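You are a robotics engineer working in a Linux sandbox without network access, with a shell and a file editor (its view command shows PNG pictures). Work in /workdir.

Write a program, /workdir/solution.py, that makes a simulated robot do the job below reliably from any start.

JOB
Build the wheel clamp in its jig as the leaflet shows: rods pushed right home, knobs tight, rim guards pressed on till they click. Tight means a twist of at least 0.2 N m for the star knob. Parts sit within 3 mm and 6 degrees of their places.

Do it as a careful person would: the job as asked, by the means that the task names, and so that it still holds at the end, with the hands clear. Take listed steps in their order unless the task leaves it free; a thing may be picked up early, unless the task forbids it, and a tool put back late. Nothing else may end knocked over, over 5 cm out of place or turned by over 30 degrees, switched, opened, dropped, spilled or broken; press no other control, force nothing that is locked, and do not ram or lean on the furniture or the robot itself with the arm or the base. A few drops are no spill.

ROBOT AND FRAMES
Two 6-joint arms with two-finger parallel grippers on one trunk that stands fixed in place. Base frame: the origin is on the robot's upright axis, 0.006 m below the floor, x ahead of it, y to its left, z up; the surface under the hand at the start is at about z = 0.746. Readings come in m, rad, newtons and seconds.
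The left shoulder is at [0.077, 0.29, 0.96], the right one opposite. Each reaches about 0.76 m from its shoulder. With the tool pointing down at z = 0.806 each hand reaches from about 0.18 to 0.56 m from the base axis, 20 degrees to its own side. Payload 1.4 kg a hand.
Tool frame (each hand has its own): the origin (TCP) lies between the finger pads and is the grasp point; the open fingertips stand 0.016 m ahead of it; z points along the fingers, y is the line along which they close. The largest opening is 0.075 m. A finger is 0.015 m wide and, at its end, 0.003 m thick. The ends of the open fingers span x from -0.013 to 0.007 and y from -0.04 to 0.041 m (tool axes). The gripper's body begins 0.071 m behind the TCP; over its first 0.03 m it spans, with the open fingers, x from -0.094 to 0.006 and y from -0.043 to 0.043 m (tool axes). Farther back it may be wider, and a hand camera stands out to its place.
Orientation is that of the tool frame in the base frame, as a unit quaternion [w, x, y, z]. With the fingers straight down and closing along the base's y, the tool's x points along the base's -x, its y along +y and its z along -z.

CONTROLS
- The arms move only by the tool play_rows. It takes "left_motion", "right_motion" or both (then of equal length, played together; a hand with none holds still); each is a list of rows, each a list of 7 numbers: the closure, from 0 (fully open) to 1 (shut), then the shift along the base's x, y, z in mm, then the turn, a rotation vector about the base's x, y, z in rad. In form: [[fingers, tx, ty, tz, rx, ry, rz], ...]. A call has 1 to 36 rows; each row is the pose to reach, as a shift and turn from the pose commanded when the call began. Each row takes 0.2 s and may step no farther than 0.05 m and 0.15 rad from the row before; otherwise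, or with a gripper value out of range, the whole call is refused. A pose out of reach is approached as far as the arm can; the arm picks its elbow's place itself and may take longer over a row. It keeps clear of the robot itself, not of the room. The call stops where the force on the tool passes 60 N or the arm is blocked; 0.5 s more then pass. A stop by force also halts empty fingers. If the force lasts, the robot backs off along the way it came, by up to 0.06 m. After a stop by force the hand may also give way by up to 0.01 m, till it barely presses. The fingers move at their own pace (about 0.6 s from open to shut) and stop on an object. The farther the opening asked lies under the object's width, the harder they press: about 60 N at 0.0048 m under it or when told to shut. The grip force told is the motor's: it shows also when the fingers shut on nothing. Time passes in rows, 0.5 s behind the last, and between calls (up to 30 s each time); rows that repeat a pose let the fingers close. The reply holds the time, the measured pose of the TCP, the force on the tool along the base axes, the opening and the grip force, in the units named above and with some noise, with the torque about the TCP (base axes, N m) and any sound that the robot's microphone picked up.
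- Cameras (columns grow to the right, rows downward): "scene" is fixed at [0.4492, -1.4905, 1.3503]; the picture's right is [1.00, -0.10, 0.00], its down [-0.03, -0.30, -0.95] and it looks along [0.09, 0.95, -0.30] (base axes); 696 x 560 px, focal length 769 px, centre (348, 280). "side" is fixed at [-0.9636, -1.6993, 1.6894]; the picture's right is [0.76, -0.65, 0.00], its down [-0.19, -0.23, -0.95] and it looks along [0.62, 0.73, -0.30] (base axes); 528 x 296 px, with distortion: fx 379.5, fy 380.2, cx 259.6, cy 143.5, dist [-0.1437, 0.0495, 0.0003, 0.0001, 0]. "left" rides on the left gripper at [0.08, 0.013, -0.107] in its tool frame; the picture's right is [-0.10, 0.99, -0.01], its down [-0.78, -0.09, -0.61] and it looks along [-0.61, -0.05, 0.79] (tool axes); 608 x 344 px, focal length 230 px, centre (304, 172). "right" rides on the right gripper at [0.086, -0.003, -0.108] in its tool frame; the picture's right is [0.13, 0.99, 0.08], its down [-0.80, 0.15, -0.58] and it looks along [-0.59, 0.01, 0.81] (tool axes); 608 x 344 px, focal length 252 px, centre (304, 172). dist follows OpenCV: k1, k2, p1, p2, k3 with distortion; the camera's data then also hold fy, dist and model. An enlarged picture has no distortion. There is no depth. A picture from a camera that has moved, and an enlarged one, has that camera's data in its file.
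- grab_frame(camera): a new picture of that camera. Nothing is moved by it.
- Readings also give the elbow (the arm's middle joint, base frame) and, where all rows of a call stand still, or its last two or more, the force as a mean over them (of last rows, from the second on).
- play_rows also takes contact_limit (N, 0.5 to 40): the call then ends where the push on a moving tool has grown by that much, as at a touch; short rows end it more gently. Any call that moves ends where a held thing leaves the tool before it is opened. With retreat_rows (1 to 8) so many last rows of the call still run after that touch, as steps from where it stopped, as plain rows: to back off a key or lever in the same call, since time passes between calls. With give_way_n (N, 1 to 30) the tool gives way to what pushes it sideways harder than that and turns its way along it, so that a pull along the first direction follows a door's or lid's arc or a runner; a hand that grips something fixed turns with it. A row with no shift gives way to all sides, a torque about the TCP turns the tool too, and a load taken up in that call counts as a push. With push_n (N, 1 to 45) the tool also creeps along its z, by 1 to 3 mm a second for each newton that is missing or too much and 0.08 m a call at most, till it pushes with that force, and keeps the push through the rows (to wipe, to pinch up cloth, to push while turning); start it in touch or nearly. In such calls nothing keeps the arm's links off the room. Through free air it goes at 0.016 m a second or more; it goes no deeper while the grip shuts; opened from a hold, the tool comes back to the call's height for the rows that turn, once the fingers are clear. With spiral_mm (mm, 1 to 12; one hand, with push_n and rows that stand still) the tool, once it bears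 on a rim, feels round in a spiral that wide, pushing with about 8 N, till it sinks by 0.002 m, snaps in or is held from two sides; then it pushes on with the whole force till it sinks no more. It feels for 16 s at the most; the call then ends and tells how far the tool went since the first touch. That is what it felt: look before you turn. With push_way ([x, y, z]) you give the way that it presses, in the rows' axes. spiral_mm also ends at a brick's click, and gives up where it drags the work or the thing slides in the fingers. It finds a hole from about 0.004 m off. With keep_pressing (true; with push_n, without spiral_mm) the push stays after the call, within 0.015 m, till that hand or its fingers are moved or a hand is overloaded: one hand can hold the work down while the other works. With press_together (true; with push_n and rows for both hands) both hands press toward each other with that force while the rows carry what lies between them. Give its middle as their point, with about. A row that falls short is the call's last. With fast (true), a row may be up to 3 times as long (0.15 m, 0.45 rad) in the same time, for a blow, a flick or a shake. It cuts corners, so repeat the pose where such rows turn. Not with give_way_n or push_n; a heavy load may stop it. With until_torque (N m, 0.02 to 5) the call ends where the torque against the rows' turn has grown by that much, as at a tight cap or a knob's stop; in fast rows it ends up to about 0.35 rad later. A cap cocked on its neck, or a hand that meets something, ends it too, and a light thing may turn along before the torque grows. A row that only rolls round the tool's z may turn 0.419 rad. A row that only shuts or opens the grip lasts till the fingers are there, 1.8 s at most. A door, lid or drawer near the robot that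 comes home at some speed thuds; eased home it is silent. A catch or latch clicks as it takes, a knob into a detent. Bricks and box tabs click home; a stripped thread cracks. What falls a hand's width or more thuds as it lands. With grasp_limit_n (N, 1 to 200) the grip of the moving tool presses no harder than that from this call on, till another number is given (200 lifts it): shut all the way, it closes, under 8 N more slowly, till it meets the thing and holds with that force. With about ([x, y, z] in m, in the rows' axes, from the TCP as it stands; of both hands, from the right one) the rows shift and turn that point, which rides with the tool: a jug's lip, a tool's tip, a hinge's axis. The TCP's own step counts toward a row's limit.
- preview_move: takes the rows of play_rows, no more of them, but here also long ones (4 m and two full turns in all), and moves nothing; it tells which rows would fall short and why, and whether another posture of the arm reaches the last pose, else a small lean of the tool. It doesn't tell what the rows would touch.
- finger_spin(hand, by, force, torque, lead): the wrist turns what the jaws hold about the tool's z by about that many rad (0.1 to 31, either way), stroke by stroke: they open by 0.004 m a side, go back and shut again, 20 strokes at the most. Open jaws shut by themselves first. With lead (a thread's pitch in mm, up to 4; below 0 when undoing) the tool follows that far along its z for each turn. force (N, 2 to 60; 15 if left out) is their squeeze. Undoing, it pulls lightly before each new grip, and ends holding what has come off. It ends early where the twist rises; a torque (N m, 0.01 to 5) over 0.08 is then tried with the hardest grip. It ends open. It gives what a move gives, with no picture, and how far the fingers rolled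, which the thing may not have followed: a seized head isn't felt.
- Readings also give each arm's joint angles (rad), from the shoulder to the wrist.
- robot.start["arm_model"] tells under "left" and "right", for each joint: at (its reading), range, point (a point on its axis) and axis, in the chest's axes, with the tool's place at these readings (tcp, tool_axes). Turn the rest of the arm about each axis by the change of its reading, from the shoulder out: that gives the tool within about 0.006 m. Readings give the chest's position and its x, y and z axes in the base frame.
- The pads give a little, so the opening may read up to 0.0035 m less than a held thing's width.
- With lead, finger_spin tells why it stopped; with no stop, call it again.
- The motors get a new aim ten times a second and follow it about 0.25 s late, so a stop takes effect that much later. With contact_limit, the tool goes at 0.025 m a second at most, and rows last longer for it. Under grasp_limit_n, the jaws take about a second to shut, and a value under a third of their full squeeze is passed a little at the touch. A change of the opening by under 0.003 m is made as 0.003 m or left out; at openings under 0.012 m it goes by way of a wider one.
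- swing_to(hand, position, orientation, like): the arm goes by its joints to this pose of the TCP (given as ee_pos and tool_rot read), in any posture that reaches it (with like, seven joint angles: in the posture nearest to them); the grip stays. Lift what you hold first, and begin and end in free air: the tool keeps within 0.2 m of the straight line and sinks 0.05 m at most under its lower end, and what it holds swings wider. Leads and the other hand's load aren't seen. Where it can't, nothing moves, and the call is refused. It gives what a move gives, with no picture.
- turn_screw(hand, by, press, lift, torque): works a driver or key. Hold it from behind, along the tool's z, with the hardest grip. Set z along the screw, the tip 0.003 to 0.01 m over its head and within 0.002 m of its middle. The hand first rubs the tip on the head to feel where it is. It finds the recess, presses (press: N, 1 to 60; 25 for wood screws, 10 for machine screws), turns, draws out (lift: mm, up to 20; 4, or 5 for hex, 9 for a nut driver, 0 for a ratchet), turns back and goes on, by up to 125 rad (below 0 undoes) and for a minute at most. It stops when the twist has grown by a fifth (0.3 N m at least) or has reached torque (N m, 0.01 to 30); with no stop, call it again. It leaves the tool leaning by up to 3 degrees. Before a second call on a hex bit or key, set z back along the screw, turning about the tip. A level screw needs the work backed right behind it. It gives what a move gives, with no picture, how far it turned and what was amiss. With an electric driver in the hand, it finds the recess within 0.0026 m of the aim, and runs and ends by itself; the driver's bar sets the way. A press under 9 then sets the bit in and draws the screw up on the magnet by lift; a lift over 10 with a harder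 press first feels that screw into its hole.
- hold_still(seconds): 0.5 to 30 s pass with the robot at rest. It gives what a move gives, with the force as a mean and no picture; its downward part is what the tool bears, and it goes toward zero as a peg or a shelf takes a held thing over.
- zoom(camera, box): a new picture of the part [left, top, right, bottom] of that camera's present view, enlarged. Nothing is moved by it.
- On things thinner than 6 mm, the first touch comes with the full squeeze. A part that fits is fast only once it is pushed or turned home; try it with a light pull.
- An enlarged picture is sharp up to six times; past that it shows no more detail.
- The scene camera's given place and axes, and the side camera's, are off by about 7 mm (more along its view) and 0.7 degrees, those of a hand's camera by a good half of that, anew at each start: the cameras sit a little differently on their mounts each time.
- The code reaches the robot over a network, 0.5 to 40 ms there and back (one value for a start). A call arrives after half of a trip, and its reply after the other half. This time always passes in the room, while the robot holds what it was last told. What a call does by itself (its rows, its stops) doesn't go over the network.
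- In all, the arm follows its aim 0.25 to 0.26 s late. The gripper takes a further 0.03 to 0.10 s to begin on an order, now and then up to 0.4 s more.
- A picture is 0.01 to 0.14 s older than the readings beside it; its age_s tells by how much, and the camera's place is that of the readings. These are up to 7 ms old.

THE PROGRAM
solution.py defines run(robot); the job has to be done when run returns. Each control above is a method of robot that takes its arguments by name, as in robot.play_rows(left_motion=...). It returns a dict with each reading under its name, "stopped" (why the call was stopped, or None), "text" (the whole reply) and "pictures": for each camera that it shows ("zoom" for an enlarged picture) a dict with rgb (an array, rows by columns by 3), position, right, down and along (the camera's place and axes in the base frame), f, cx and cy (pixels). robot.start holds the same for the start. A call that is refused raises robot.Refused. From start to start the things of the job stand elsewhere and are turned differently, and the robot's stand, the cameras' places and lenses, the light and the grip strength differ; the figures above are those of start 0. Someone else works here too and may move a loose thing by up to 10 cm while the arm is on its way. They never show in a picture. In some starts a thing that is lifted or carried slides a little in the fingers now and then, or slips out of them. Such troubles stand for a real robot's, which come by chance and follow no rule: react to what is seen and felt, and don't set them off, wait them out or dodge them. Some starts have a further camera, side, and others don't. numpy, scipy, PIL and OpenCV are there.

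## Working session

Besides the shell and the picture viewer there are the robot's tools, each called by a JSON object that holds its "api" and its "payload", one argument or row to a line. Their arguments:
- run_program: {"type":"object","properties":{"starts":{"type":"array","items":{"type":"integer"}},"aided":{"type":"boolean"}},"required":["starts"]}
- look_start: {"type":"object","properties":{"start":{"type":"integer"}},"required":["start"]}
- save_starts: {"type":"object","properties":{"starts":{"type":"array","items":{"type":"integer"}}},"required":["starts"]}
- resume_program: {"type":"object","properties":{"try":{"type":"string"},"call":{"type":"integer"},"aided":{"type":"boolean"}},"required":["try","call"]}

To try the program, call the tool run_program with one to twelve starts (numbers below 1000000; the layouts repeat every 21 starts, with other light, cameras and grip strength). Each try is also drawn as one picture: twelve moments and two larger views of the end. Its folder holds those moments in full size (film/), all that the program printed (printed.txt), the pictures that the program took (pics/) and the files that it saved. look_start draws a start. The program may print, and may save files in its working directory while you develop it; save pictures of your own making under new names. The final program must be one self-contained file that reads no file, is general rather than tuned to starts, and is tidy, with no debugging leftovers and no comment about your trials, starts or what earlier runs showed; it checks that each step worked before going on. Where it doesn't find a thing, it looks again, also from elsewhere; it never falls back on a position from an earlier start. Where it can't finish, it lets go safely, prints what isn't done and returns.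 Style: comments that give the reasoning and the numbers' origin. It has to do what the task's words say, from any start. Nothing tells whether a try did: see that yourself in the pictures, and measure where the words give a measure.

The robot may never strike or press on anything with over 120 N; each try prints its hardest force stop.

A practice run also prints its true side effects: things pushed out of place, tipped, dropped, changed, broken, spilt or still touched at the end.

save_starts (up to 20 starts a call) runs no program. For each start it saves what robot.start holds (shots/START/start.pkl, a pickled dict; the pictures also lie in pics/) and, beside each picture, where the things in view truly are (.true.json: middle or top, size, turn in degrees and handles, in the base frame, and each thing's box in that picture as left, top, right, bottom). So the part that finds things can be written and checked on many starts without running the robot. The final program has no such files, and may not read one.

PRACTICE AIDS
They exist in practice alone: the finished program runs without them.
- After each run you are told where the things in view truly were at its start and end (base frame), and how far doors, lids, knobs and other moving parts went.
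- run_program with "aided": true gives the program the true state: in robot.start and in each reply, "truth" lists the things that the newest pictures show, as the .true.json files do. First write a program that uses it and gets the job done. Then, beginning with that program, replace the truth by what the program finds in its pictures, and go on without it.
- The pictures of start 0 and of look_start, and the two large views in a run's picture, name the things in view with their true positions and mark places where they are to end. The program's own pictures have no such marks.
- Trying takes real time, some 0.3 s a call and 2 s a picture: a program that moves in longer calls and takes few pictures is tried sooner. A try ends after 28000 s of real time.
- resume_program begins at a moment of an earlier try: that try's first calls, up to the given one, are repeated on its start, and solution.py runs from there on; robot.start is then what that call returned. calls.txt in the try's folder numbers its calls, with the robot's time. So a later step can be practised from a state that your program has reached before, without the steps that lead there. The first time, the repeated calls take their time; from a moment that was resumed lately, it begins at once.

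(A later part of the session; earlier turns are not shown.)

```bash
cd /workdir && cat src/10_geom.py src/20_shapes.py src/25_kinds.py
```

```text
import itertools
import math

import cv2
import numpy as np
from scipy.optimize import least_squares
from scipy.spatial import ConvexHull
from scipy.spatial.transform import Rotation

# ---------------------------------------------------------------------------------------------
# Geometry. Lengths are in mm and angles in rad throughout; poses are 4 x 4 matrices.
# ---------------------------------------------------------------------------------------------

DEG = math.pi / 180
EX, EY, EZ = np.eye(3)


def norm(v):
    return float(np.linalg.norm(v))


def unit(v):
    v = np.asarray(v, float)
    return v / np.maximum(np.linalg.norm(v, axis=-1, keepdims=True), 1e-12)


def rot(vector):
    return cv2.Rodrigues(np.array(vector, float))[0]


def rotvec(matrix):
    return Rotation.from_matrix(matrix).as_rotvec()


def pose(rotation=None, position=(0, 0, 0)):
    T = np.eye(4)
    if rotation is not None:
        T[:3, :3] = rotation
    T[:3, 3] = position
    return T


def inv(T):
    return pose(T[:3, :3].T, -T[:3, :3].T @ T[:3, 3])


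def apply(T, points):
    return np.asarray(points, float) @ T[:3, :3].T + T[:3, 3]


def shifted(T, shift):
    return pose(None, shift) @ T


def turned(T, vector, about=None):
    """T turned by a rotation vector about a point (its own origin by default)."""
    about = T[:3, 3] if about is None else about
    R = rot(vector)
    return pose(R @ T[:3, :3], about + R @ (T[:3, 3] - about))


def nudged(T, twist):
    return pose(rot(twist[3:]) @ T[:3, :3], T[:3, 3] + twist[:3])


def twist_to(A, B):
    """The shift and turn for which nudged(A, twist) is B."""
    return np.concatenate([B[:3, 3] - A[:3, 3], rotvec(B[:3, :3] @ A[:3, :3].T)])


def lever(arm):
    """The matrix that turns a twist about a point into the same twist about point + arm."""
    matrix = np.eye(6)
    matrix[:3, 3:] = np.cross(np.eye(3), arm).T
    return matrix


def spin(axis, angles):
    """Poses turned about the x, y or z axis (0, 1, 2), one for each angle."""
    angles = np.asarray(angles, float)
    T = np.tile(np.eye(4), angles.shape + (1, 1))
    i, j = (axis + 1) % 3, (axis + 2) % 3
    T[..., i, i] = T[..., j, j] = np.cos(angles)
    T[..., j, i], T[..., i, j] = np.sin(angles), -np.sin(angles)
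    return T


def at(x=0.0, y=0.0, z=0.0):
    return pose(None, (x, y, z))


def angle(a, b):
    return math.atan2(norm(np.cross(a, b)), float(np.dot(a, b)))


def arc(a, b):
    """The shortest rotation vector that turns direction a into direction b."""
    axis = np.cross(a, b)
    if norm(axis) < 1e-9:
        axis = np.cross(a, EX if abs(a[0]) < 0.9 else EY)
    return unit(axis) * angle(a, b)


def heading(v):
    return math.atan2(v[1], v[0])


def nearest_rotation(matrix):
    u, _, vt = np.linalg.svd(matrix)
    return u @ vt


def circle(radius, z=0.0, n=36):
    a = np.arange(n) * 2 * math.pi / n
    return np.stack([radius * np.cos(a), radius * np.sin(a), np.full(n, float(z))], 1)


def rectangle(half_x, half_y, z=0.0):
    return np.array([[half_x, -half_y, z], [half_x, half_y, z],
                     [-half_x, half_y, z], [-half_x, -half_y, z]], float)


class Hull:
    """A convex solid, as its corners and its face planes (normal . x + offset <= 0 inside)."""

    def __init__(self, points, planes=None):
        self.points = np.asarray(points, float).reshape(-1, 3)
        if planes is None:
            planes = np.unique(ConvexHull(self.points).equations.round(4), axis=0)
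        self.planes = planes
        self.centre = self.points.mean(0)
        self.radius = math.sqrt(((self.points - self.centre) ** 2).sum(1).max())

    def moved(self, T, grow=0.0):
        normals = self.planes[:, :3] @ T[:3, :3].T
        offsets = self.planes[:, 3] - normals @ T[:3, 3] - grow
        hull = Hull(apply(T, self.points), np.column_stack([normals, offsets]))
        hull.radius += 2 * max(grow, 0)
        return hull


def hidden(eye, points, hulls):
    """Which points lie behind one of the hulls; a point on a hull's own surface is not hidden."""
    rays = points - eye
    lengths = np.linalg.norm(rays, axis=1)
    out = np.zeros(len(points), bool)
    if not hulls or not len(points):
        return out
    centres = np.array([h.centre for h in hulls]) - eye
    radii = np.array([h.radius for h in hulls])[:, None]
    along = centres @ (rays / lengths[:, None]).T
    near = ((centres ** 2).sum(1)[:, None] - along ** 2 < radii ** 2) & (along - radii < lengths)
    for k in np.flatnonzero(near.any(1)):
        chosen = np.flatnonzero(near[k] & ~out)
        planes = hulls[k].planes
        slope = rays[chosen] @ planes[:, :3].T + 1e-12
        t = -(planes[:, :3] @ eye + planes[:, 3] + 0.1) / slope
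        enter = np.where(slope < 0, t, 0).max(1, initial=0)
        leave = np.where(slope > 0, t, 1).min(1, initial=1)
        out[chosen] = enter < leave
    return out


class Shape:
    """A rigid thing: the edges that a camera can see of it, and convex solids that fill it."""

    def __init__(self):
        self.pieces = []
        self.hulls = []

    def add_edges(self, a, b, face_a, face_b, outline_only=False):
        flag = np.full((len(a), 1), float(outline_only))
        self.pieces.append(np.hstack([a, b, np.broadcast_to(face_a, a.shape),
                                      np.broadcast_to(face_b, a.shape), flag]))

    def mark(self, ring, normal):
        """A closed line drawn on a face: a hole's rim or the border of a painted patch."""
        self.add_edges(ring, np.roll(ring, -1, 0), normal, normal)

    def loft(self, rings, round_=False, soft=(), solid=True):
        """A body through a stack of counter-clockwise rings. The sides of a round body, and the
        rings listed in soft, show only where they form the outline."""
        rings = np.asarray(rings, float)
        ahead = np.roll(rings, -1, 1)
        sides = unit(np.cross(ahead[1:] - rings[:-1], rings[1:] - ahead[:-1]))
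        up = unit(np.cross(rings[0] - rings[0].mean(0), ahead[0] - rings[0].mean(0)).sum(0))
        faces = [-up, *sides, up]
        for j, ring in enumerate(rings):
            self.add_edges(ring, ahead[j], faces[j], faces[j + 1], j in soft)
        for j, side in enumerate(sides):
            if (rings[j + 1] - rings[j]).mean(0) @ up > 0.3:
                self.add_edges(rings[j], rings[j + 1], np.roll(side, 1, 0), side, round_)
                if solid:
                    self.hulls.append(Hull(rings[j:j + 2]))

    def block(self, half_x, half_y, bottom, top, x=0.0, y=0.0):
        self.loft([rectangle(half_x, half_y, z) + [x, y, 0] for z in (bottom, top)])

    def lathe(self, profile, T=np.eye(4), n=36, soft=()):
        self.loft([apply(T, circle(r, z, n)) for r, z in profile], round_=n > 8, soft=soft)

    def finish(self, scale=1.0):
        """Scale the shape and cut its edges into pieces short enough to be culled one by one."""
        edges = np.vstack(self.pieces)
        count = np.ceil(np.linalg.norm(edges[:, 3:6] - edges[:, :3], axis=1) / 5).astype(int)
        self.index = np.repeat(np.arange(len(edges)), count)
        self.part = np.concatenate([np.arange(c) for c in count])[:, None]
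        self.count = count[self.index][:, None]
        edges = edges[self.index]
        self.step = (edges[:, 3:6] - edges[:, :3]) / self.count * scale
        self.start = edges[:, :3] * scale + self.part * self.step
        self.face_a, self.face_b = edges[:, 6:9], edges[:, 9:12]
        self.outline_only = edges[:, 12] > 0
        self.hulls = [Hull(h.points * scale, h.planes * [1, 1, 1, scale]) for h in self.hulls]
        self.corners = np.vstack([h.points for h in self.hulls] or [self.start])
        self.bounds = np.array([self.corners.min(0), self.corners.max(0)])
        self.boxes = np.array([(h.points.min(0), h.points.max(0)) for h in self.hulls])
        return self


# ---------------------------------------------------------------------------------------------
# The things of the job. Their dimensions are measured from enlarged pictures of the kit. Kits
# differ in size by some percent as a whole; that factor is found when the jig is measured.
# ---------------------------------------------------------------------------------------------

# Jig frame: on the table under the blue pocket, x along the pockets, y towards the black one.
POCKET_Y = {'end bracket': 121.96, 'head carriage': 0.0, 'sliding bracket': -121.76}
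HALF_WIDTH = {'end bracket': 16.65, 'head carriage': 25.1, 'sliding bracket': 16.65}
PLATE_TOP, POCKET_FLOOR, POCKET_TOP = 7.72, 31.74, 37.98
# Bracket frame: the middle of its underside, with the jig's axes when it is seated.
BRACKET_TOP, BORE_X, BORE_Z, EAR_HOLE_X, STUD_TOP = 29.0, 37.3, 15.2, 73.1, 42.5
# Round parts have z along their axis, from the end that goes on first; a rod from its middle.
ROD_RADIUS, ROD_HALF = 6.4, 158.0
CLAW_PIN, CLAW_SHOULDER, CLAW_LENGTH = 17.8, 49.8, 61.0
GUARD_RADIUS, GUARD_LENGTH = 8.83, 21.37
KNOB_HEIGHT = 28.4


def jig_shape():
    shape = Shape()
    # The plate's edges are rounded, so it only hides things and is not fitted.
    shape.hulls.append(Hull([rectangle(66, 157.6, z) for z in (0, PLATE_TOP - 0.3)]))
    for name, y in POCKET_Y.items():
        half, centre = HALF_WIDTH[name] + 0.52, y * EY
        shape.hulls.append(Hull([rectangle(52.94, half, z) + centre for z in (0, POCKET_FLOOR)]))
        shape.mark(rectangle(46.58, half - 0.35, POCKET_FLOOR + 0.43) + centre, EZ)
        walls = ((54.2, half - 0.13, PLATE_TOP), (half, 52.94, POCKET_FLOOR)) * 2
        for k, (inner, length, foot) in enumerate(walls):
            section = ((inner, foot), (inner + 6.26, PLATE_TOP), (inner + 6.26, POCKET_TOP),
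                       (inner + 1.98, POCKET_TOP), (inner, POCKET_TOP - 2.77))
            shape.loft([apply(at(y=y) @ spin(2, k * 90 * DEG), [(x, end, z) for x, z in section])
                        for end in (length, -length)])
    for x, y in itertools.product((-55.87, 55.87), (-63.81, 61.05)):
        shape.lathe([(5.43, PLATE_TOP), (5.43, 10.47), (5.08, 10.82)], at(x, y), n=6)
    return shape


def holder_shape():
    shape = Shape()
    shape.block(44.7, 104.5, 1.2, 7.4)
    shape.block(14.7, 93, 7.4, 27.8, x=20.6)
    for y in np.arange(-1.5, 2) * 52.3:
        shape.mark(circle(5.2, 27.8) + [20.6, y, 0], EZ)
    return shape


def rack_shape():
    shape = Shape()
    shape.block(6.9, 94.4, 0, 3.8)
    for y in (-101.6, 101.6):
        shape.block(36.8, 7.2, 0, 12.7, y=y)
        for x in (-32.2, -13.9, 13.9, 32.2):
            shape.block(1.6, 7.2, 12.7, 17.9, x, y)
    return shape


def leaflet_shape():
    """An A3 sheet in the plane x = 0, with some of its stand behind it."""
    shape = Shape()
    sheet = np.array([(0, -211, 0), (0, 211, 0), (0, 211, 300), (0, -211, 300)], float)
    shape.mark(sheet, -EX)
    shape.hulls.append(Hull([sheet, sheet + 20 * EX]))
    return shape


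def bracket_shape(name):
    shape, half = Shape(), HALF_WIDTH[name]
    shape.block(53.55, half, 0, BRACKET_TOP)
    for side in (-1, 1):
        bore = at(side * BORE_X, 0, BORE_Z) @ spin(0, -90 * DEG)
        shape.mark(apply(bore, circle(7.0, -half)), -EY)
        if name == 'end bracket':
            shape.lathe([(8.36, half), (8.36, half + 2.66)], bore)
        else:
            shape.mark(apply(bore, circle(7.0, half)), EY)
        if name == 'head carriage':
            shape.lathe([(5.7, BRACKET_TOP), (5.7, 36.5), (5.2, 37)], at(side * 42.05))
        else:
            ear = [(53.55, -15.7), (82.3, -12.05), (88.6, -5.6)]
            ear += [(x, -y) for x, y in ear[::-1]]
            shape.loft([[(side * x, side * y, z) for x, y in ear] for z in (9.4, BRACKET_TOP)])
            shape.mark(circle(4.95, BRACKET_TOP) + side * EAR_HOLE_X * EX, EZ)
    if name != 'end bracket':
        shape.lathe([(3.1, BRACKET_TOP), (3.1, STUD_TOP - 0.5), (2.6, STUD_TOP)], n=24)
    return shape


def rod_shape():
    shape = Shape()
    shape.lathe([(4.3, -ROD_HALF), (ROD_RADIUS, 3.5 - ROD_HALF),
                 (ROD_RADIUS, ROD_HALF - 3.5), (4.3, ROD_HALF)])
    return shape


def claw_shape():
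    shape = Shape()
    shape.lathe([(3.8, 0), (4.55, 1), (4.55, CLAW_PIN), (9.95, CLAW_PIN), (9.95, 22.1),
                 (9.55, 22.5), (7.81, 22.5), (7.81, 49.4), (7.4, CLAW_SHOULDER),
                 (4.69, CLAW_SHOULDER), (4.69, 59.4), (3.85, CLAW_LENGTH)])
    return shape


def guard_shape():
    shape = Shape()
    shape.lathe([(8.43, 0), (GUARD_RADIUS, 0.4), (GUARD_RADIUS, 13.84), (6.57, 15.73),
                 (6.57, 17.57), (8.36, 19.37), (7.45, GUARD_LENGTH)], soft=(1,))
    shape.mark(circle(5.3), -EZ)
    return shape


def knob_shape():
    shape = Shape()
    shape.lathe([(8.26, 0.4), (8.26, 15.25)])
    star = 16.72 + 1.85 * np.cos(6 * np.arange(72) * 5 * DEG)
    levels = ((1, 15.25), (1, 25.5), (0.856, KNOB_HEIGHT))
    shape.loft([circle(k * star, z, 72) for k, z in levels], round_=True, soft=(1,), solid=False)
    shape.hulls.append(Hull([circle(k * 14.5, z, 12) for k, z in levels]))
    for lobes in spin(2, np.arange(3) * 60 * DEG):
        shape.hulls.append(Hull([apply(lobes, rectangle(17, 2.8, z)) for z in (15.25, 25.5)]))
    return shape


def finger_edges(gap):
    """The edges of the hand's own fingers that its camera sees, in the tool frame."""
    shape = Shape()
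    wires = ([(7.0, 2.91, 15), (7.19, 7.61, -11.93), (7.45, 22.16, -47.3), (7.49, 23.65, -52)],
             [(-3.55, 0.03, 15.5), (-17.37, 0.08, 0), (-40, 1.67, -24.98)],
             [(5.5, 0.24, 16), (-2.55, 0.24, 16)], [(7, 0.3, 15.35), (7, 2.6, 15.35)])
    for wire, side in itertools.product(wires, (-1, 1)):
        points = (np.array(wire) + gap / 2 * EY) * [1, side, 1]
        shape.add_edges(points[:-1], points[1:], EX, EX)
    return shape.finish()


# A finger is a wedge. At each z of the tool: the x of its thin far edge, and its thickness at
# the straight edge (x = 7) that faces the camera.
FINGER_Z, FINGER_FAR, FINGER_THICK = (-52, -16, 0, 16), (-90, -40, -20, -3.5), (24, 9.3, 5.6, 2.9)


def finger_hulls(gap):
    """Solids round the fingers and the palm: what the camera cannot see past."""
    sections = np.array([[(7.3, 0, z), (7.3, thick, z), (far, 0, z), (far, 3, z)]
                         for z, far, thick in zip(FINGER_Z, FINGER_FAR, FINGER_THICK)])
    hulls = [Hull((sections[k:k + 2] + gap / 2 * EY) * [1, side, 1])
             for k in range(3) for side in (-1, 1)]
    return hulls + [Hull([rectangle(54, 64, z) - 41 * EX for z in (-90, -52)])]


def hand_balls(gap, lens):
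    """Balls (x, y, z, radius) that cover the fingers, the gripper's body and its camera."""
    balls = []
    for z in (15, 11, 6, 0, -7, -15, -25, -37, -50):
        radius = 1 + 0.08 * (15 - z)
        far, thick = np.interp(z, FINGER_Z, FINGER_FAR), np.interp(z, FINGER_Z, FINGER_THICK)
        inner, outer = gap / 2 + radius, gap / 2 + thick - radius / 2
        spots = [(6.5, inner), *np.linspace((6.5, outer), (far + 0.5, inner + 1), 3 + (z < 5))]
        balls += [(x, side * y, z, radius) for x, y in spots for side in (-1, 1)]
    for y in np.linspace(-1, 1, 5) * max(40, gap / 2 + 16):
        balls += [(x, y, z, 13) for x, z in ((-86, -64), (-55, -70), (-25, -70), (4, -64), (6, -90))]
    balls += [(lens[0], lens[1], lens[2], 17), (lens[0] + 15, lens[1], lens[2] - 20, 26),
              (50, 0, -130, 25), (-44, 0, -150, 60)]
    return np.array(balls)


def facing(towards, tilt):
    """Tool poses whose fingers close level and lean by `tilt` from straight down to a heading."""
    return spin(2, towards) @ spin(1, math.pi - np.asarray(tilt))


def grips(frame, reach, tilts):
    """Tool poses that take a part from above at the origin of `frame`, closing along its y, with
    the lowest corner of the fingers `reach` mm below that point."""
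    tip, corners = np.array([1, 0, 10]), np.array([[7, 0, 16], [-3.5, 0, 16]])
    poses = []
    for G in facing(0, np.array(tilts) * DEG):
        down = -G[2, :3]
        pad = tip + down * (((corners - tip) @ down).max() - reach)
        poses.append(frame @ G @ at(*-pad))
    return poses


class Kind:
    """What all things of one name share.
    twins: the turns that leave such a thing looking the same.
    rests: the poses in which it can lie on the plane z = 0, the usual one first.
    grips: (cost, width between the fingers, tool poses in the thing's frame)."""

    def __init__(self, name, shape, scale, twins=np.eye(4)[None], rests=(np.eye(4),), grips=()):
        self.name, self.shape, self.twins = name, shape.finish(scale), twins
        self.round = len(twins) >= 36
        self.middle = self.shape.bounds.mean(0)
        self.rests = np.array(rests)
        self.grips = np.array([G for _, _, poses in grips for G in poses]).reshape(-1, 4, 4)
        self.costs = np.array([cost for cost, _, poses in grips for _ in poses])
        self.widths = np.array([width * scale for _, width, poses in grips for _ in poses])
        self.rests[:, :3, 3] *= scale
        self.grips[:, :3, 3] *= scale


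def make_kinds(scale):
    def turns(count):
        return spin(2, np.arange(count) * 2 * math.pi / count)

    def sideways(z, reach, tilts):
        """Grips on a round part that lies on its side, from either end."""
        return [G for end in turns(2) for G in grips(at(z=z) @ spin(1, 90 * DEG) @ end, reach, tilts)]

    # Past -30 degrees the gripper's body would meet the table, past 50 the camera.
    tilts = range(-30, 51, 5)
    lying = spin(1, -90 * DEG)
    stand = Shape()
    stand.block(163, 470, 700, 833)
    kinds = [Kind('jig', jig_shape(), scale), Kind('holder', holder_shape(), scale),
             Kind('rack', rack_shape(), scale, turns(2)), Kind('stand', stand, 1.0),
             Kind('leaflet', leaflet_shape(), 1.0, rests=[spin(1, 29 * DEG)])]
    for name, half in HALF_WIDTH.items():
        ways = 2 if name == 'end bracket' else 1
        kinds.append(Kind(name, bracket_shape(name), scale, turns(3 - ways), grips=[
            (0, 2 * half, grips(at(z=21) @ way, 11, tilts)) for way in turns(ways)]))
    kinds.append(Kind('guide rod', rod_shape(), scale,
                      np.vstack([turns(36), spin(0, math.pi) @ turns(36)]), [at(z=ROD_RADIUS) @ lying],
                      [(0, 2 * ROD_RADIUS, sideways(25, 4.6, (-10, 0, 10, 20)))]))
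    kinds.append(Kind('star knob', knob_shape(), scale, turns(6), grips=[
        (0, 32, grips(at(z=21), 7, tilts))]))
    kinds.append(Kind('clamp claw', claw_shape(), scale, turns(36), grips=[
        (0, 15.6, grips(at(z=36), 10, tilts))]))
    kinds.append(Kind('rim guard', guard_shape(), scale, turns(36),
                      [at(z=GUARD_RADIUS) @ lying, np.eye(4), at(z=GUARD_LENGTH) @ spin(1, math.pi)],
                      [(0, 2 * GUARD_RADIUS, grips(at(z=9), 7, tilts)),
                       (0, 2 * GUARD_RADIUS, sideways(8, 6, tilts)),
                       (1, 2 * GUARD_RADIUS, grips(at(z=7) @ spin(1, math.pi), 7, tilts)),
                       (1, GUARD_LENGTH, [G for way in (-90, 90) for G in grips(
                           at(z=GUARD_LENGTH / 2) @ spin(1, 90 * DEG) @ spin(2, way * DEG), 6.5, tilts)])]))
    return {kind.name: kind for kind in kinds}


class Thing:
    def __init__(self, kind, T):
        self.kind, self.T = kind, T
        self.name, self.shape = kind.name, kind.shape
        self.seat = None  # where it belongs, once it has been built in

    @property
    def loose(self):
        return len(self.kind.grips) > 0 and self.seat is None

    @property
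    def middle(self):
        return apply(self.T, self.kind.middle)

    @property
    def corners(self):
        return apply(self.T, self.shape.corners)

    def distance(self, points, far):
        """How far points are from the thing, exact up to `far` mm."""
        def outside(p, low, high):
            beyond = np.maximum(low - p, p - high)
            return np.linalg.norm(np.maximum(beyond, 0), axis=-1) + np.minimum(beyond.max(-1), 0)

        local = apply(inv(self.T), points)
        out = outside(local, *self.shape.bounds)
        near = np.flatnonzero(out < far)
        out[near] = outside(local[near, None], self.shape.boxes[:, 0], self.shape.boxes[:, 1]).min(1)
        return out

    def overlaps(self, other):
        inner = [hull.centre + share * (corner - hull.centre) for hull in self.shape.hulls
                 for corner in hull.points[::len(hull.points) // 8] for share in (0.2, 0.6)]
        return (other.distance(apply(self.T, inner), 1) < 0).mean() > 0.2
```

```bash
cd /workdir && cat src/30_fit.py src/40_arm.py
```

```text
# ---------------------------------------------------------------------------------------------
# Fitting shapes to pictures. Colours and light change, edges do not, so a thing's pose is found
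# by laying its projected edges onto the picture's edges.
# ---------------------------------------------------------------------------------------------

EDGE_BINS = 12
EDGE_HALF = 2.5  # grey levels per pixel at which an edge counts half: just above the grain


class View:
    """One picture, with the camera's pose T and the solids of the hand that block its sight."""

    def __init__(self, rgb, f, cx, cy, T, blockers=()):
        self.rgb, self.f, self.T = rgb, f, T
        self.centre = np.array([cx, cy]) - 0.5
        self.size = np.array(rgb.shape[1::-1])
        self.blockers = list(blockers)  # in the camera's own frame
        self.cache = {}

    @property
    def eye(self):
        return self.T[:3, 3]

    def project(self, points):
        local = apply(inv(self.T), points)
        return self.centre + self.f * local[..., :2] / np.maximum(local[..., 2:], 1.0)

    def ray(self, pixels):
        flat = (np.asarray(pixels, float) - self.centre) / self.f
        return unit(np.concatenate([flat, np.ones_like(flat[..., :1])], -1)) @ self.T[:3, :3].T

    def at_height(self, pixels, z):
        rays = self.ray(pixels)
        return self.eye + rays * (z - self.eye[2]) / np.minimum(rays[..., 2:], -1e-3)

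    def inside(self, pixels, border=3):
        return ((pixels >= border) & (pixels < self.size - 1 - border)).all(-1)

    def sees(self, points, others=()):
        points = np.asarray(points, float).reshape(-1, 3)
        seen = self.inside(self.project(points))
        seen[seen] = ~hidden(np.zeros(3), apply(inv(self.T), points[seen]), self.blockers)
        seen[seen] = ~hidden(self.eye, points[seen], list(others))
        return seen

    def tensor(self, level):
        """The colour structure tensor (xx, xy, yy) of the picture, halved `level` times."""
        if ('tensor', level) not in self.cache:
            image = self.rgb.astype(np.float32)
            for _ in range(level):
                image = cv2.resize(image, None, fx=0.5, fy=0.5, interpolation=cv2.INTER_AREA)
            image = cv2.GaussianBlur(image, (0, 0), 0.6 if level else 0.8)
            gx = cv2.Sobel(image, cv2.CV_32F, 1, 0, scale=1 / 8)
            gy = cv2.Sobel(image, cv2.CV_32F, 0, 1, scale=1 / 8)
            self.cache['tensor', level] = np.dstack(
                [(a * b) @ np.full(3, 1 / 3, np.float32) for a, b in ((gx, gx), (gx, gy), (gy, gy))])
        return self.cache['tensor', level]

    def responses(self, level):
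        """For each edge direction, a map of how clearly (0 to 1) such an edge runs there."""
        if ('responses', level) not in self.cache:
            maps = []
            for a in np.arange(EDGE_BINS) * math.pi / EDGE_BINS:
                clear = edge_strength(self.tensor(level), math.cos(a), math.sin(a))[1]
                maps.append(cv2.GaussianBlur(clear, (0, 0), 0.8))
            self.cache['responses', level] = np.array(maps)
        return self.cache['responses', level]


def edge_strength(tensor, nx, ny):
    """The gradient across an edge with this normal, and how clear and well aligned it is."""
    xx, xy, yy = tensor[..., 0], tensor[..., 1], tensor[..., 2]
    across = np.maximum(xx * (nx * nx) + xy * (2 * nx * ny) + yy * (ny * ny), 0)
    along = np.sqrt(np.maximum(xx + yy - across, 0))
    across = np.sqrt(across)
    aligned = np.maximum(across - 1.5 * along, 0)
    return across, aligned ** 2 / (across * aligned + EDGE_HALF ** 2)


def edge_samples(shape, T, view, others=(), most=400, spacing=2.5):
    """Points spread over the shape's visible edges: where they lie on the shape, their pixels,
    the edges' normals in the picture, and the index of each one's piece of edge."""
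    M = inv(view.T) @ T
    eye = inv(M)[:3, 3]
    sight = eye - shape.start
    front_a = (sight * shape.face_a).sum(1) > 0
    front_b = (sight * shape.face_b).sum(1) > 0
    index = np.flatnonzero(np.where(shape.outline_only, front_a != front_b, front_a | front_b))
    a = apply(M, shape.start[index])
    b = a + shape.step[index] @ M[:3, :3].T
    pa, pb = (view.centre + view.f * c[:, :2] / np.maximum(c[:, 2:], 1.0) for c in (a, b))
    keep = (a[:, 2] > 20) & (view.inside(pa) | view.inside(pb))
    index, pa, run = index[keep], pa[keep], (pb - pa)[keep]
    ends = np.concatenate([[0], np.cumsum(np.linalg.norm(run, axis=1))])
    spacing = max(spacing, ends[-1] / most)
    places = np.arange(spacing / 2, ends[-1], spacing)
    k = np.searchsorted(ends, places) - 1
    t = ((places - ends[k]) / (ends[k + 1] - ends[k]))[:, None]
    points = shape.start[index[k]] + t * shape.step[index[k]]
    world = apply(T, points)
    seen = ~hidden(eye, points, shape.hulls)
    seen[seen] = view.sees(world[seen], others)
    normals = unit(run[k][seen][:, ::-1] * [1, -1])
    return points[seen], view.project(world[seen]), normals, index[k][seen]


def edge_candidates(view, pixels, normals, reach, level):
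    """Edges met along each normal within `reach` pixels of that level: their offsets in
    full-size pixels, and their clearness."""
    size = 2 ** level
    steps = np.arange(-reach - 1, reach + 2)
    places = (pixels[:, None] + 0.5) / size - 0.5 + steps[:, None] * normals[:, None]
    tensor = cv2.remap(view.tensor(level), places.astype(np.float32), None, cv2.INTER_LINEAR,
                       borderMode=cv2.BORDER_REPLICATE)
    across, clear = edge_strength(tensor, normals[:, :1], normals[:, 1:])
    left, mid, right = across[:, :-2], across[:, 1:-1], across[:, 2:]
    # The cameras sharpen, which leaves a weak echo beside every strong edge.
    strongest = cv2.dilate(across, np.ones((1, 7), np.uint8))[:, 1:-1]
    peak = (mid > left) & (mid >= right) & (mid > 0.25 * strongest)
    fine = np.clip(0.5 * (left - right) / np.minimum(left - 2 * mid + right, -1e-6), -0.5, 0.5)
    return (steps[1:-1] + fine) * size, clear[:, 1:-1] * peak


def shift_scores(view, pixels, normals, reach, level):
    """The mean edge response of a template for every shift within `reach` pixels of that level."""
    maps = view.responses(level)
    bins = np.round(np.arctan2(normals[:, 1], normals[:, 0]) * EDGE_BINS / math.pi).astype(int)
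    places = np.round((pixels + 0.5) / 2 ** level - 0.5).astype(int)
    total = np.zeros((2 * reach + 1, 2 * reach + 1), np.float32)
    for (x, y), b in zip(places.tolist(), (bins % EDGE_BINS).tolist()):
        top, left = max(reach - y, 0), max(reach - x, 0)
        patch = maps[b, y - reach + top:y + reach + 1, x - reach + left:x + reach + 1]
        total[top:top + patch.shape[0], left:left + patch.shape[1]] += patch
    return total / max(len(places), 1)


def spread(shift, turn, axes=np.eye(3)):
    """The information matrix of a pose known to these standard deviations along the given axes."""
    info = np.zeros((6, 6))
    info[:3, :3] = axes @ np.diag(np.ones(3) / np.square(shift)) @ axes.T
    info[3:, 3:] = axes @ np.diag(np.ones(3) / np.square(turn)) @ axes.T
    return info


class Fit:
    """A fitted pose T, the share of its edges that were found (score), how many edge points
    were in sight (count), and the information matrix that the pictures give on the pose."""

    def __init__(self, T, score=0.0, count=0, info=np.zeros((6, 6))):
        self.T, self.score, self.count, self.info = T, score, count, info


# Stages of a fit: picture level, and the first and last width (pixels) of the matching window.
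STAGES = ((2, 2.5, 1.2), (1, 2.2, 1.0), (0, 2.0, 1.0), (0, 1.0, 0.7))


def refine(shape, T, views, prior, others=(), level=1, believed=None, most=400):
    """Pull a pose onto the edges in the views, from coarse (`level`) to fine.
    `prior` is the information matrix that ties it to the pose `believed`."""
    believed = T if believed is None else believed
    fit = Fit(T)
    for level, wide, narrow in STAGES[2 - level:]:
        size, found = 2 ** level, []
        for view in views:
            points, pixels, normals, _ = edge_samples(shape, T, view, others, most)
            if len(points) < 6:
                continue
            arm = points @ T[:3, :3].T
            local = apply(inv(view.T), arm + T[:3, 3])
            slope = np.column_stack([normals, -(normals * local[:, :2]).sum(1) / local[:, 2]])
            slope = (slope * view.f / local[:, 2:]) @ view.T[:3, :3].T
            found.append((np.hstack([slope, np.cross(arm, slope)]),
                          *edge_candidates(view, pixels, normals, int(3 * wide), level)))
        if not found:
            return Fit(T)
        jacobian, offsets, clear = (np.vstack(column) for column in zip(*found))
        # Neighbouring points err alike, so all together count as some 30 points of 0.4 pixels.
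        trust = min(1.0, 30 / len(offsets)) / (0.4 * size) ** 2
        start, step = twist_to(believed, T), np.zeros(6)
        for width in np.geomspace(wide, narrow, 10) * size:
            miss = offsets - (jacobian @ step)[:, None]
            likely = clear * np.exp(-0.5 * (miss / width) ** 2)
            total = likely.sum(1)
            target = (likely * offsets).sum(1) / (total + 1e-9)
            weighted = jacobian.T * (trust * total / (total + 0.15))
            info = weighted @ jacobian
            step = np.linalg.solve(info + prior, weighted @ target - prior @ start)
        T = nudged(T, step)
        miss = offsets - (jacobian @ step)[:, None]
        score = (clear * np.exp(-0.5 * (miss / size) ** 2)).max(1).mean()
        fit = Fit(T, float(score), len(offsets), info)
    return fit


def slide(shape, T, view, reach, level, others=(), peaks=1):
    """Slide a pose across the line of sight, by up to `reach` mm, to where its edges match best.
    Returns (score, pose) for the best few places."""
    _, pixels, normals, _ = edge_samples(shape, T, view, others, most=200)
    if len(pixels) < 6:
        return []
    depth = max(apply(inv(view.T), T[:3, 3])[2], 60)
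    pixel = depth / view.f * 2 ** level
    cells = int(np.clip(reach / pixel, 1, 80))
    scores = shift_scores(view, pixels, normals, cells, level)
    ys, xs = np.nonzero(scores >= cv2.dilate(scores, np.ones((5, 5), np.uint8)))
    best = np.argsort(-scores[ys, xs])[:peaks]
    return [(float(scores[y, x]), shifted(T, view.T[:3, :2] @ [x - cells, y - cells] * pixel))
            for y, x in zip(ys[best], xs[best])]


# ---------------------------------------------------------------------------------------------
# The arms. Link lengths and joint ranges are those of robot.start["arm_model"], put into a
# closed form: a turn about the upright, three pitch joints, a sideways joint and a roll.
# ---------------------------------------------------------------------------------------------

ARM_BASE = {'left': (60, 300, 960), 'right': (60, -300, 960)}
SHOULDER, UPPER_ARM, FOREARM, WRIST_LINK, ELBOW_BEND = 20, 264, 252.2, 73.8, 0.2398
TOOL = at(44, 0, 166.6)  # the tool frame, seen from the middle of the wrist
# The elbow is kept a little short of straight, where it could flip over.
JOINT_LOW = np.array([-1.9, -1.536, ELBOW_BEND + 0.15, -1.536, -1.536, -2.059])
JOINT_HIGH = np.array([1.9, 2.059, 3.054, 1.536, 1.536, 2.059])
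WIDEST_GAP = 75

# How an arm differs from its readings: joint offsets, sag of each joint per N m of its load, a
# twist of its whole working space and a twist of the camera on its bracket. These are the usual
# values and their spreads; the actual ones are measured at each start.
OFFSETS, SAG, SPACE_TWIST, CAMERA_TWIST = (slice(6 * k, 6 * k + 6) for k in range(4))
USUAL_ERRORS = np.r_[np.zeros(6), np.array([0, 0.03, 0.025, 0.35, 0.4, 0]) * DEG, np.zeros(12)]
ERROR_SPREAD = np.r_[np.array([0.7, 0.7, 0.7, 4, 4, 4, 0.01, 0.02, 0.02, 0.2, 0.4, 0.01]) * DEG,
                     15, 15, 15, np.full(3, 0.6 * DEG), 5, 5, 5, np.full(3, 0.4 * DEG)]
SPACE_MIDDLE = np.array([400, 0, -100])
# The twist of the space moves no joint by more than this, so it fades as the elbow straightens.
MOST_TWIST = 0.14


class Trouble(Exception):
    """A step did not work out."""


def links(q):
    """The frames of the six joints and of the tool, seen from the arm's base."""
    q = np.moveaxis(np.asarray(q, float), -1, 0)
    steps = (spin(2, q[0]), at(x=SHOULDER) @ spin(1, q[1]),
             at(z=UPPER_ARM) @ spin(1, q[2] - ELBOW_BEND), at(z=FOREARM) @ spin(1, q[3] + ELBOW_BEND),
             at(z=WRIST_LINK) @ spin(0, q[4]), spin(2, q[5]), TOOL)
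    return list(itertools.accumulate(steps, np.matmul))


def joints_for(T):
    """Joint angles for tool poses seen from the arm's base; too far gives a straight elbow."""
    wrist = T @ inv(TOOL)
    turn = np.arctan2(wrist[..., 1, 3], wrist[..., 0, 3])
    M = spin(2, -turn) @ wrist
    pitch = np.arctan2(M[..., 0, 2], M[..., 2, 2]) % (2 * math.pi)
    out = M[..., 0, 3] - SHOULDER - WRIST_LINK * np.sin(pitch)
    up = M[..., 2, 3] - WRIST_LINK * np.cos(pitch)
    bend = np.arccos(np.clip((out ** 2 + up ** 2 - UPPER_ARM ** 2 - FOREARM ** 2)
                             / (2 * UPPER_ARM * FOREARM), -1, 1))
    lift = np.arctan2(out, up) - np.arctan2(FOREARM * np.sin(bend), UPPER_ARM + FOREARM * np.cos(bend))
    return np.stack([turn, lift, bend + ELBOW_BEND, pitch - lift - bend - ELBOW_BEND,
                     -np.arcsin(np.clip(M[..., 1, 2], -1, 1)),
                     np.arctan2(M[..., 1, 0], M[..., 1, 1])], -1)


def joint_errors(q, errors, most_twist=MOST_TWIST):
    """By how much the joints truly stand off their readings q."""
    frames = links(q)
    points = np.stack([frame[..., :3, 3] for frame in frames], -2)
    axes = np.stack([frame[..., :3, k] for frame, k in zip(frames, (2, 1, 1, 1, 0, 2))], -2)
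    # Rough weights (kN) of the links behind each joint, taken at their middles.
    weights = 9.8e-3 * np.array([[0], [1.4], [1.0], [0.5], [0.4], [0.7]])
    middles = (points[..., :6, :] + points[..., 1:, :]) / 2
    middles[..., 4:, :] = points[..., 4:6, :] + frames[6][..., None, :3, 2] * [[20], [80]]
    behind = np.triu(np.ones((6, 6)))
    moments = behind @ (weights * middles) - behind @ weights * points[..., :6, :]
    loads = (np.cross(moments, -EZ) * axes).sum(-1)
    jacobian = np.concatenate([np.cross(axes, points[..., 6:, :] - points[..., :6, :]), axes], -1)
    twist = errors[SPACE_TWIST] + np.zeros_like(loads)
    twist[..., :3] += np.cross(twist[..., 3:], points[..., 6, :] - SPACE_MIDDLE)
    twisted = np.linalg.solve(jacobian.swapaxes(-1, -2) + 1e-6 * np.eye(6), twist[..., None])[..., 0]
    twisted /= np.maximum(np.abs(twisted).max(-1, keepdims=True) / most_twist, 1)
    return errors[OFFSETS] + errors[SAG] * loads + twisted


def camera_pose(picture):
    axes = np.array([picture['right'], picture['down'], picture['along']]).T
    return pose(nearest_rotation(axes), 1000 * np.array(picture['position']))


def eased(count):
    """Fractions of a way for about `count` rows at full pace, with a soft start and end."""
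    if count <= 1:
        return np.ones(1)
    paces = np.r_[0.35, 0.7, np.ones(math.ceil(max(count - 2, 0))), 0.65, 0.3]
    return np.cumsum(paces) / paces.sum()


class Arm:
    """One arm with its gripper and camera. `reading` and `aim` (the commanded pose) are in the
    robot's own terms; all other poses are true ones, with the arm's errors taken out."""

    def __init__(self, robot, side):
        self.robot, self.side = robot, side
        self.base = at(*ARM_BASE[side])
        self.errors = USUAL_ERRORS.copy()
        self.sounds = []
        self.take(robot.start)
        self.aim, self.opening = self.reading, self.gap
        self.wide = robot.start['pictures'][side]
        self.told_mount = inv(self.reading) @ camera_pose(self.wide)
        self.load, self.hold = None, None  # the thing in the fingers, and its pose in the tool frame

    def take(self, reply):
        w, x, y, z = reply[self.side + '_tool_rot']
        self.reading = pose(Rotation.from_quat([x, y, z, w]).as_matrix(),
                            1000 * np.array(reply[self.side + '_ee_pos']))
        self.gap = 1000 * reply[self.side + '_finger_gap']
        self.force = np.array(reply[self.side + '_force'], float)
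        self.torque = np.array(reply[self.side + '_ft_torque'], float)
        self.stopped = reply.get('stopped')
        self.sounds += [word for word in ('click', 'thud', 'crack') if word in reply.get('text', '')]

    @property
    def mount(self):
        return inv(nudged(np.eye(4), self.errors[CAMERA_TWIST])) @ self.told_mount

    @property
    def tool(self):
        return self.true_pose(self.reading)

    def true_pose(self, reading, most_twist=MOST_TWIST):
        q = joints_for(inv(self.base) @ reading)
        return self.base @ links(q + joint_errors(q, self.errors, most_twist))[6]

    def joints(self, T, rounds=3):
        """The joint readings at which the tool truly stands at T, and how far (rad) the nearest
        joint then is from its limit: below zero, T is out of reach."""
        true = joints_for(inv(self.base) @ T)
        q = true - self.errors[OFFSETS]
        for _ in range(rounds):
            q = true - joint_errors(q, self.errors)
        slack = np.minimum(q - JOINT_LOW, JOINT_HIGH - q).min(-1)
        return q, np.minimum(slack, 3 * (true[..., 2] - ELBOW_BEND - 0.05))

    def play(self, aims, **options):
        """Play one row for each aim. Calls are kept short, so no turn in them nears 180 degrees."""
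        closure = float(np.clip(1 - self.opening / WIDEST_GAP, 0, 1))
        for first in range(0, len(aims), 30):
            part = aims[first:first + 30]
            rows = [[closure, *twist_to(self.aim, aim).tolist()] for aim in part]
            self.take(self.robot.play_rows(**{self.side + '_motion': rows}, **options))
            self.aim = self.reading if self.stopped else part[-1]
            if self.stopped:
                raise Trouble(f'the {self.side} arm was stopped: {self.stopped}')

    def follow(self, path):
        """Move through closely spaced joint readings, at 28 mm or 0.1 rad a row."""
        aims = self.base @ links(path)[6]
        steps = [twist_to(a, b) for a, b in zip(aims, aims[1:])]
        rows = np.cumsum([0] + [max(norm(s[:3]) / 28, norm(s[3:]) / 0.1, joint / 0.1, 1e-6)
                                for s, joint in zip(steps, np.abs(np.diff(path, axis=0)).max(1))])
        path = np.column_stack([np.interp(eased(rows[-1]) * rows[-1], rows, q) for q in path.T])
        self.play(self.base @ links(np.vstack([path, path[-1:]]))[6])

    def shift(self, twist, pace=12.0, about=None):
        """Move the aim by a shift (3 numbers) or a twist (6), at `pace` mm a row."""
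        twist = np.r_[twist, np.zeros(6 - len(twist))]
        count = max(norm(twist[:3]), 150 * norm(twist[3:])) / pace
        pivot = self.aim[:3, 3] + (0 if about is None else about - self.tool[:3, 3])
        self.play([shifted(turned(self.aim, t * twist[3:], pivot), t * twist[:3]) for t in eased(count)])

    def reading_for(self, T):
        q, slack = self.joints(T)
        if np.min(slack) < -0.04:
            raise Trouble(f'out of the {self.side} arm\'s reach')
        return self.base @ links(q)[6]

    def go(self, T, pace=12.0):
        """Aim straight at T. The soft joints then rest a few mm short of it."""
        self.shift(twist_to(self.aim, self.reading_for(T)), pace)

    def settle(self, T, within=0.6, rise=1.0, tries=6):
        """Correct the aim till the tool is at T: `within` mm sideways and `rise` mm in height."""
        wanted = self.reading_for(T)
        for _ in range(tries):
            miss = twist_to(self.reading, wanted)
            if norm(miss[:2]) < within and abs(miss[2]) < rise and norm(miss[3:]) < 1.5 * within * DEG:
                return True
            self.shift(0.8 * miss)
        return False

    def set_gap(self, gap):
        self.opening = min(gap, WIDEST_GAP)
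        self.play([self.aim] * 2)

    def view(self, picture=None, tool=None):
        """The view that a picture gives, or without one the view to expect from a tool pose."""
        lens = picture or self.wide
        if picture:
            self.reading = camera_pose(picture) @ inv(self.told_mount)
        blockers = [hull.moved(inv(self.mount), 1.2) for hull in finger_hulls(self.gap)]
        view = View(np.asarray(lens['rgb']), lens['f'], lens['cx'], lens['cy'],
                    (self.tool if tool is None else tool) @ self.mount, blockers)
        view.arm, view.reading = self, self.reading
        return view

    def look(self, points=None, margin=8.0):
        """Take a picture, enlarged so that it just holds the points with `margin` mm round them."""
        if points is None:
            return self.view(self.robot.grab_frame(camera=self.side)['pictures'][self.side])
        wide = self.view()
        pixels = np.clip(wide.project(points) + 0.5, 0, wide.size)
        border = margin * wide.f / max(apply(inv(wide.T), points)[:, 2].mean(), 50)
        low, high = pixels.min(0) - border, pixels.max(0) + border
        size = wide.size * np.clip(((high - low) / wide.size).max(), 1 / 6, 1)
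        corner = np.clip((low + high - size) / 2, 0, wide.size - size)
        reply = self.robot.zoom(camera=self.side, box=[*corner.tolist(), *(corner + size).tolist()])
        return self.view(reply['pictures']['zoom'])
```

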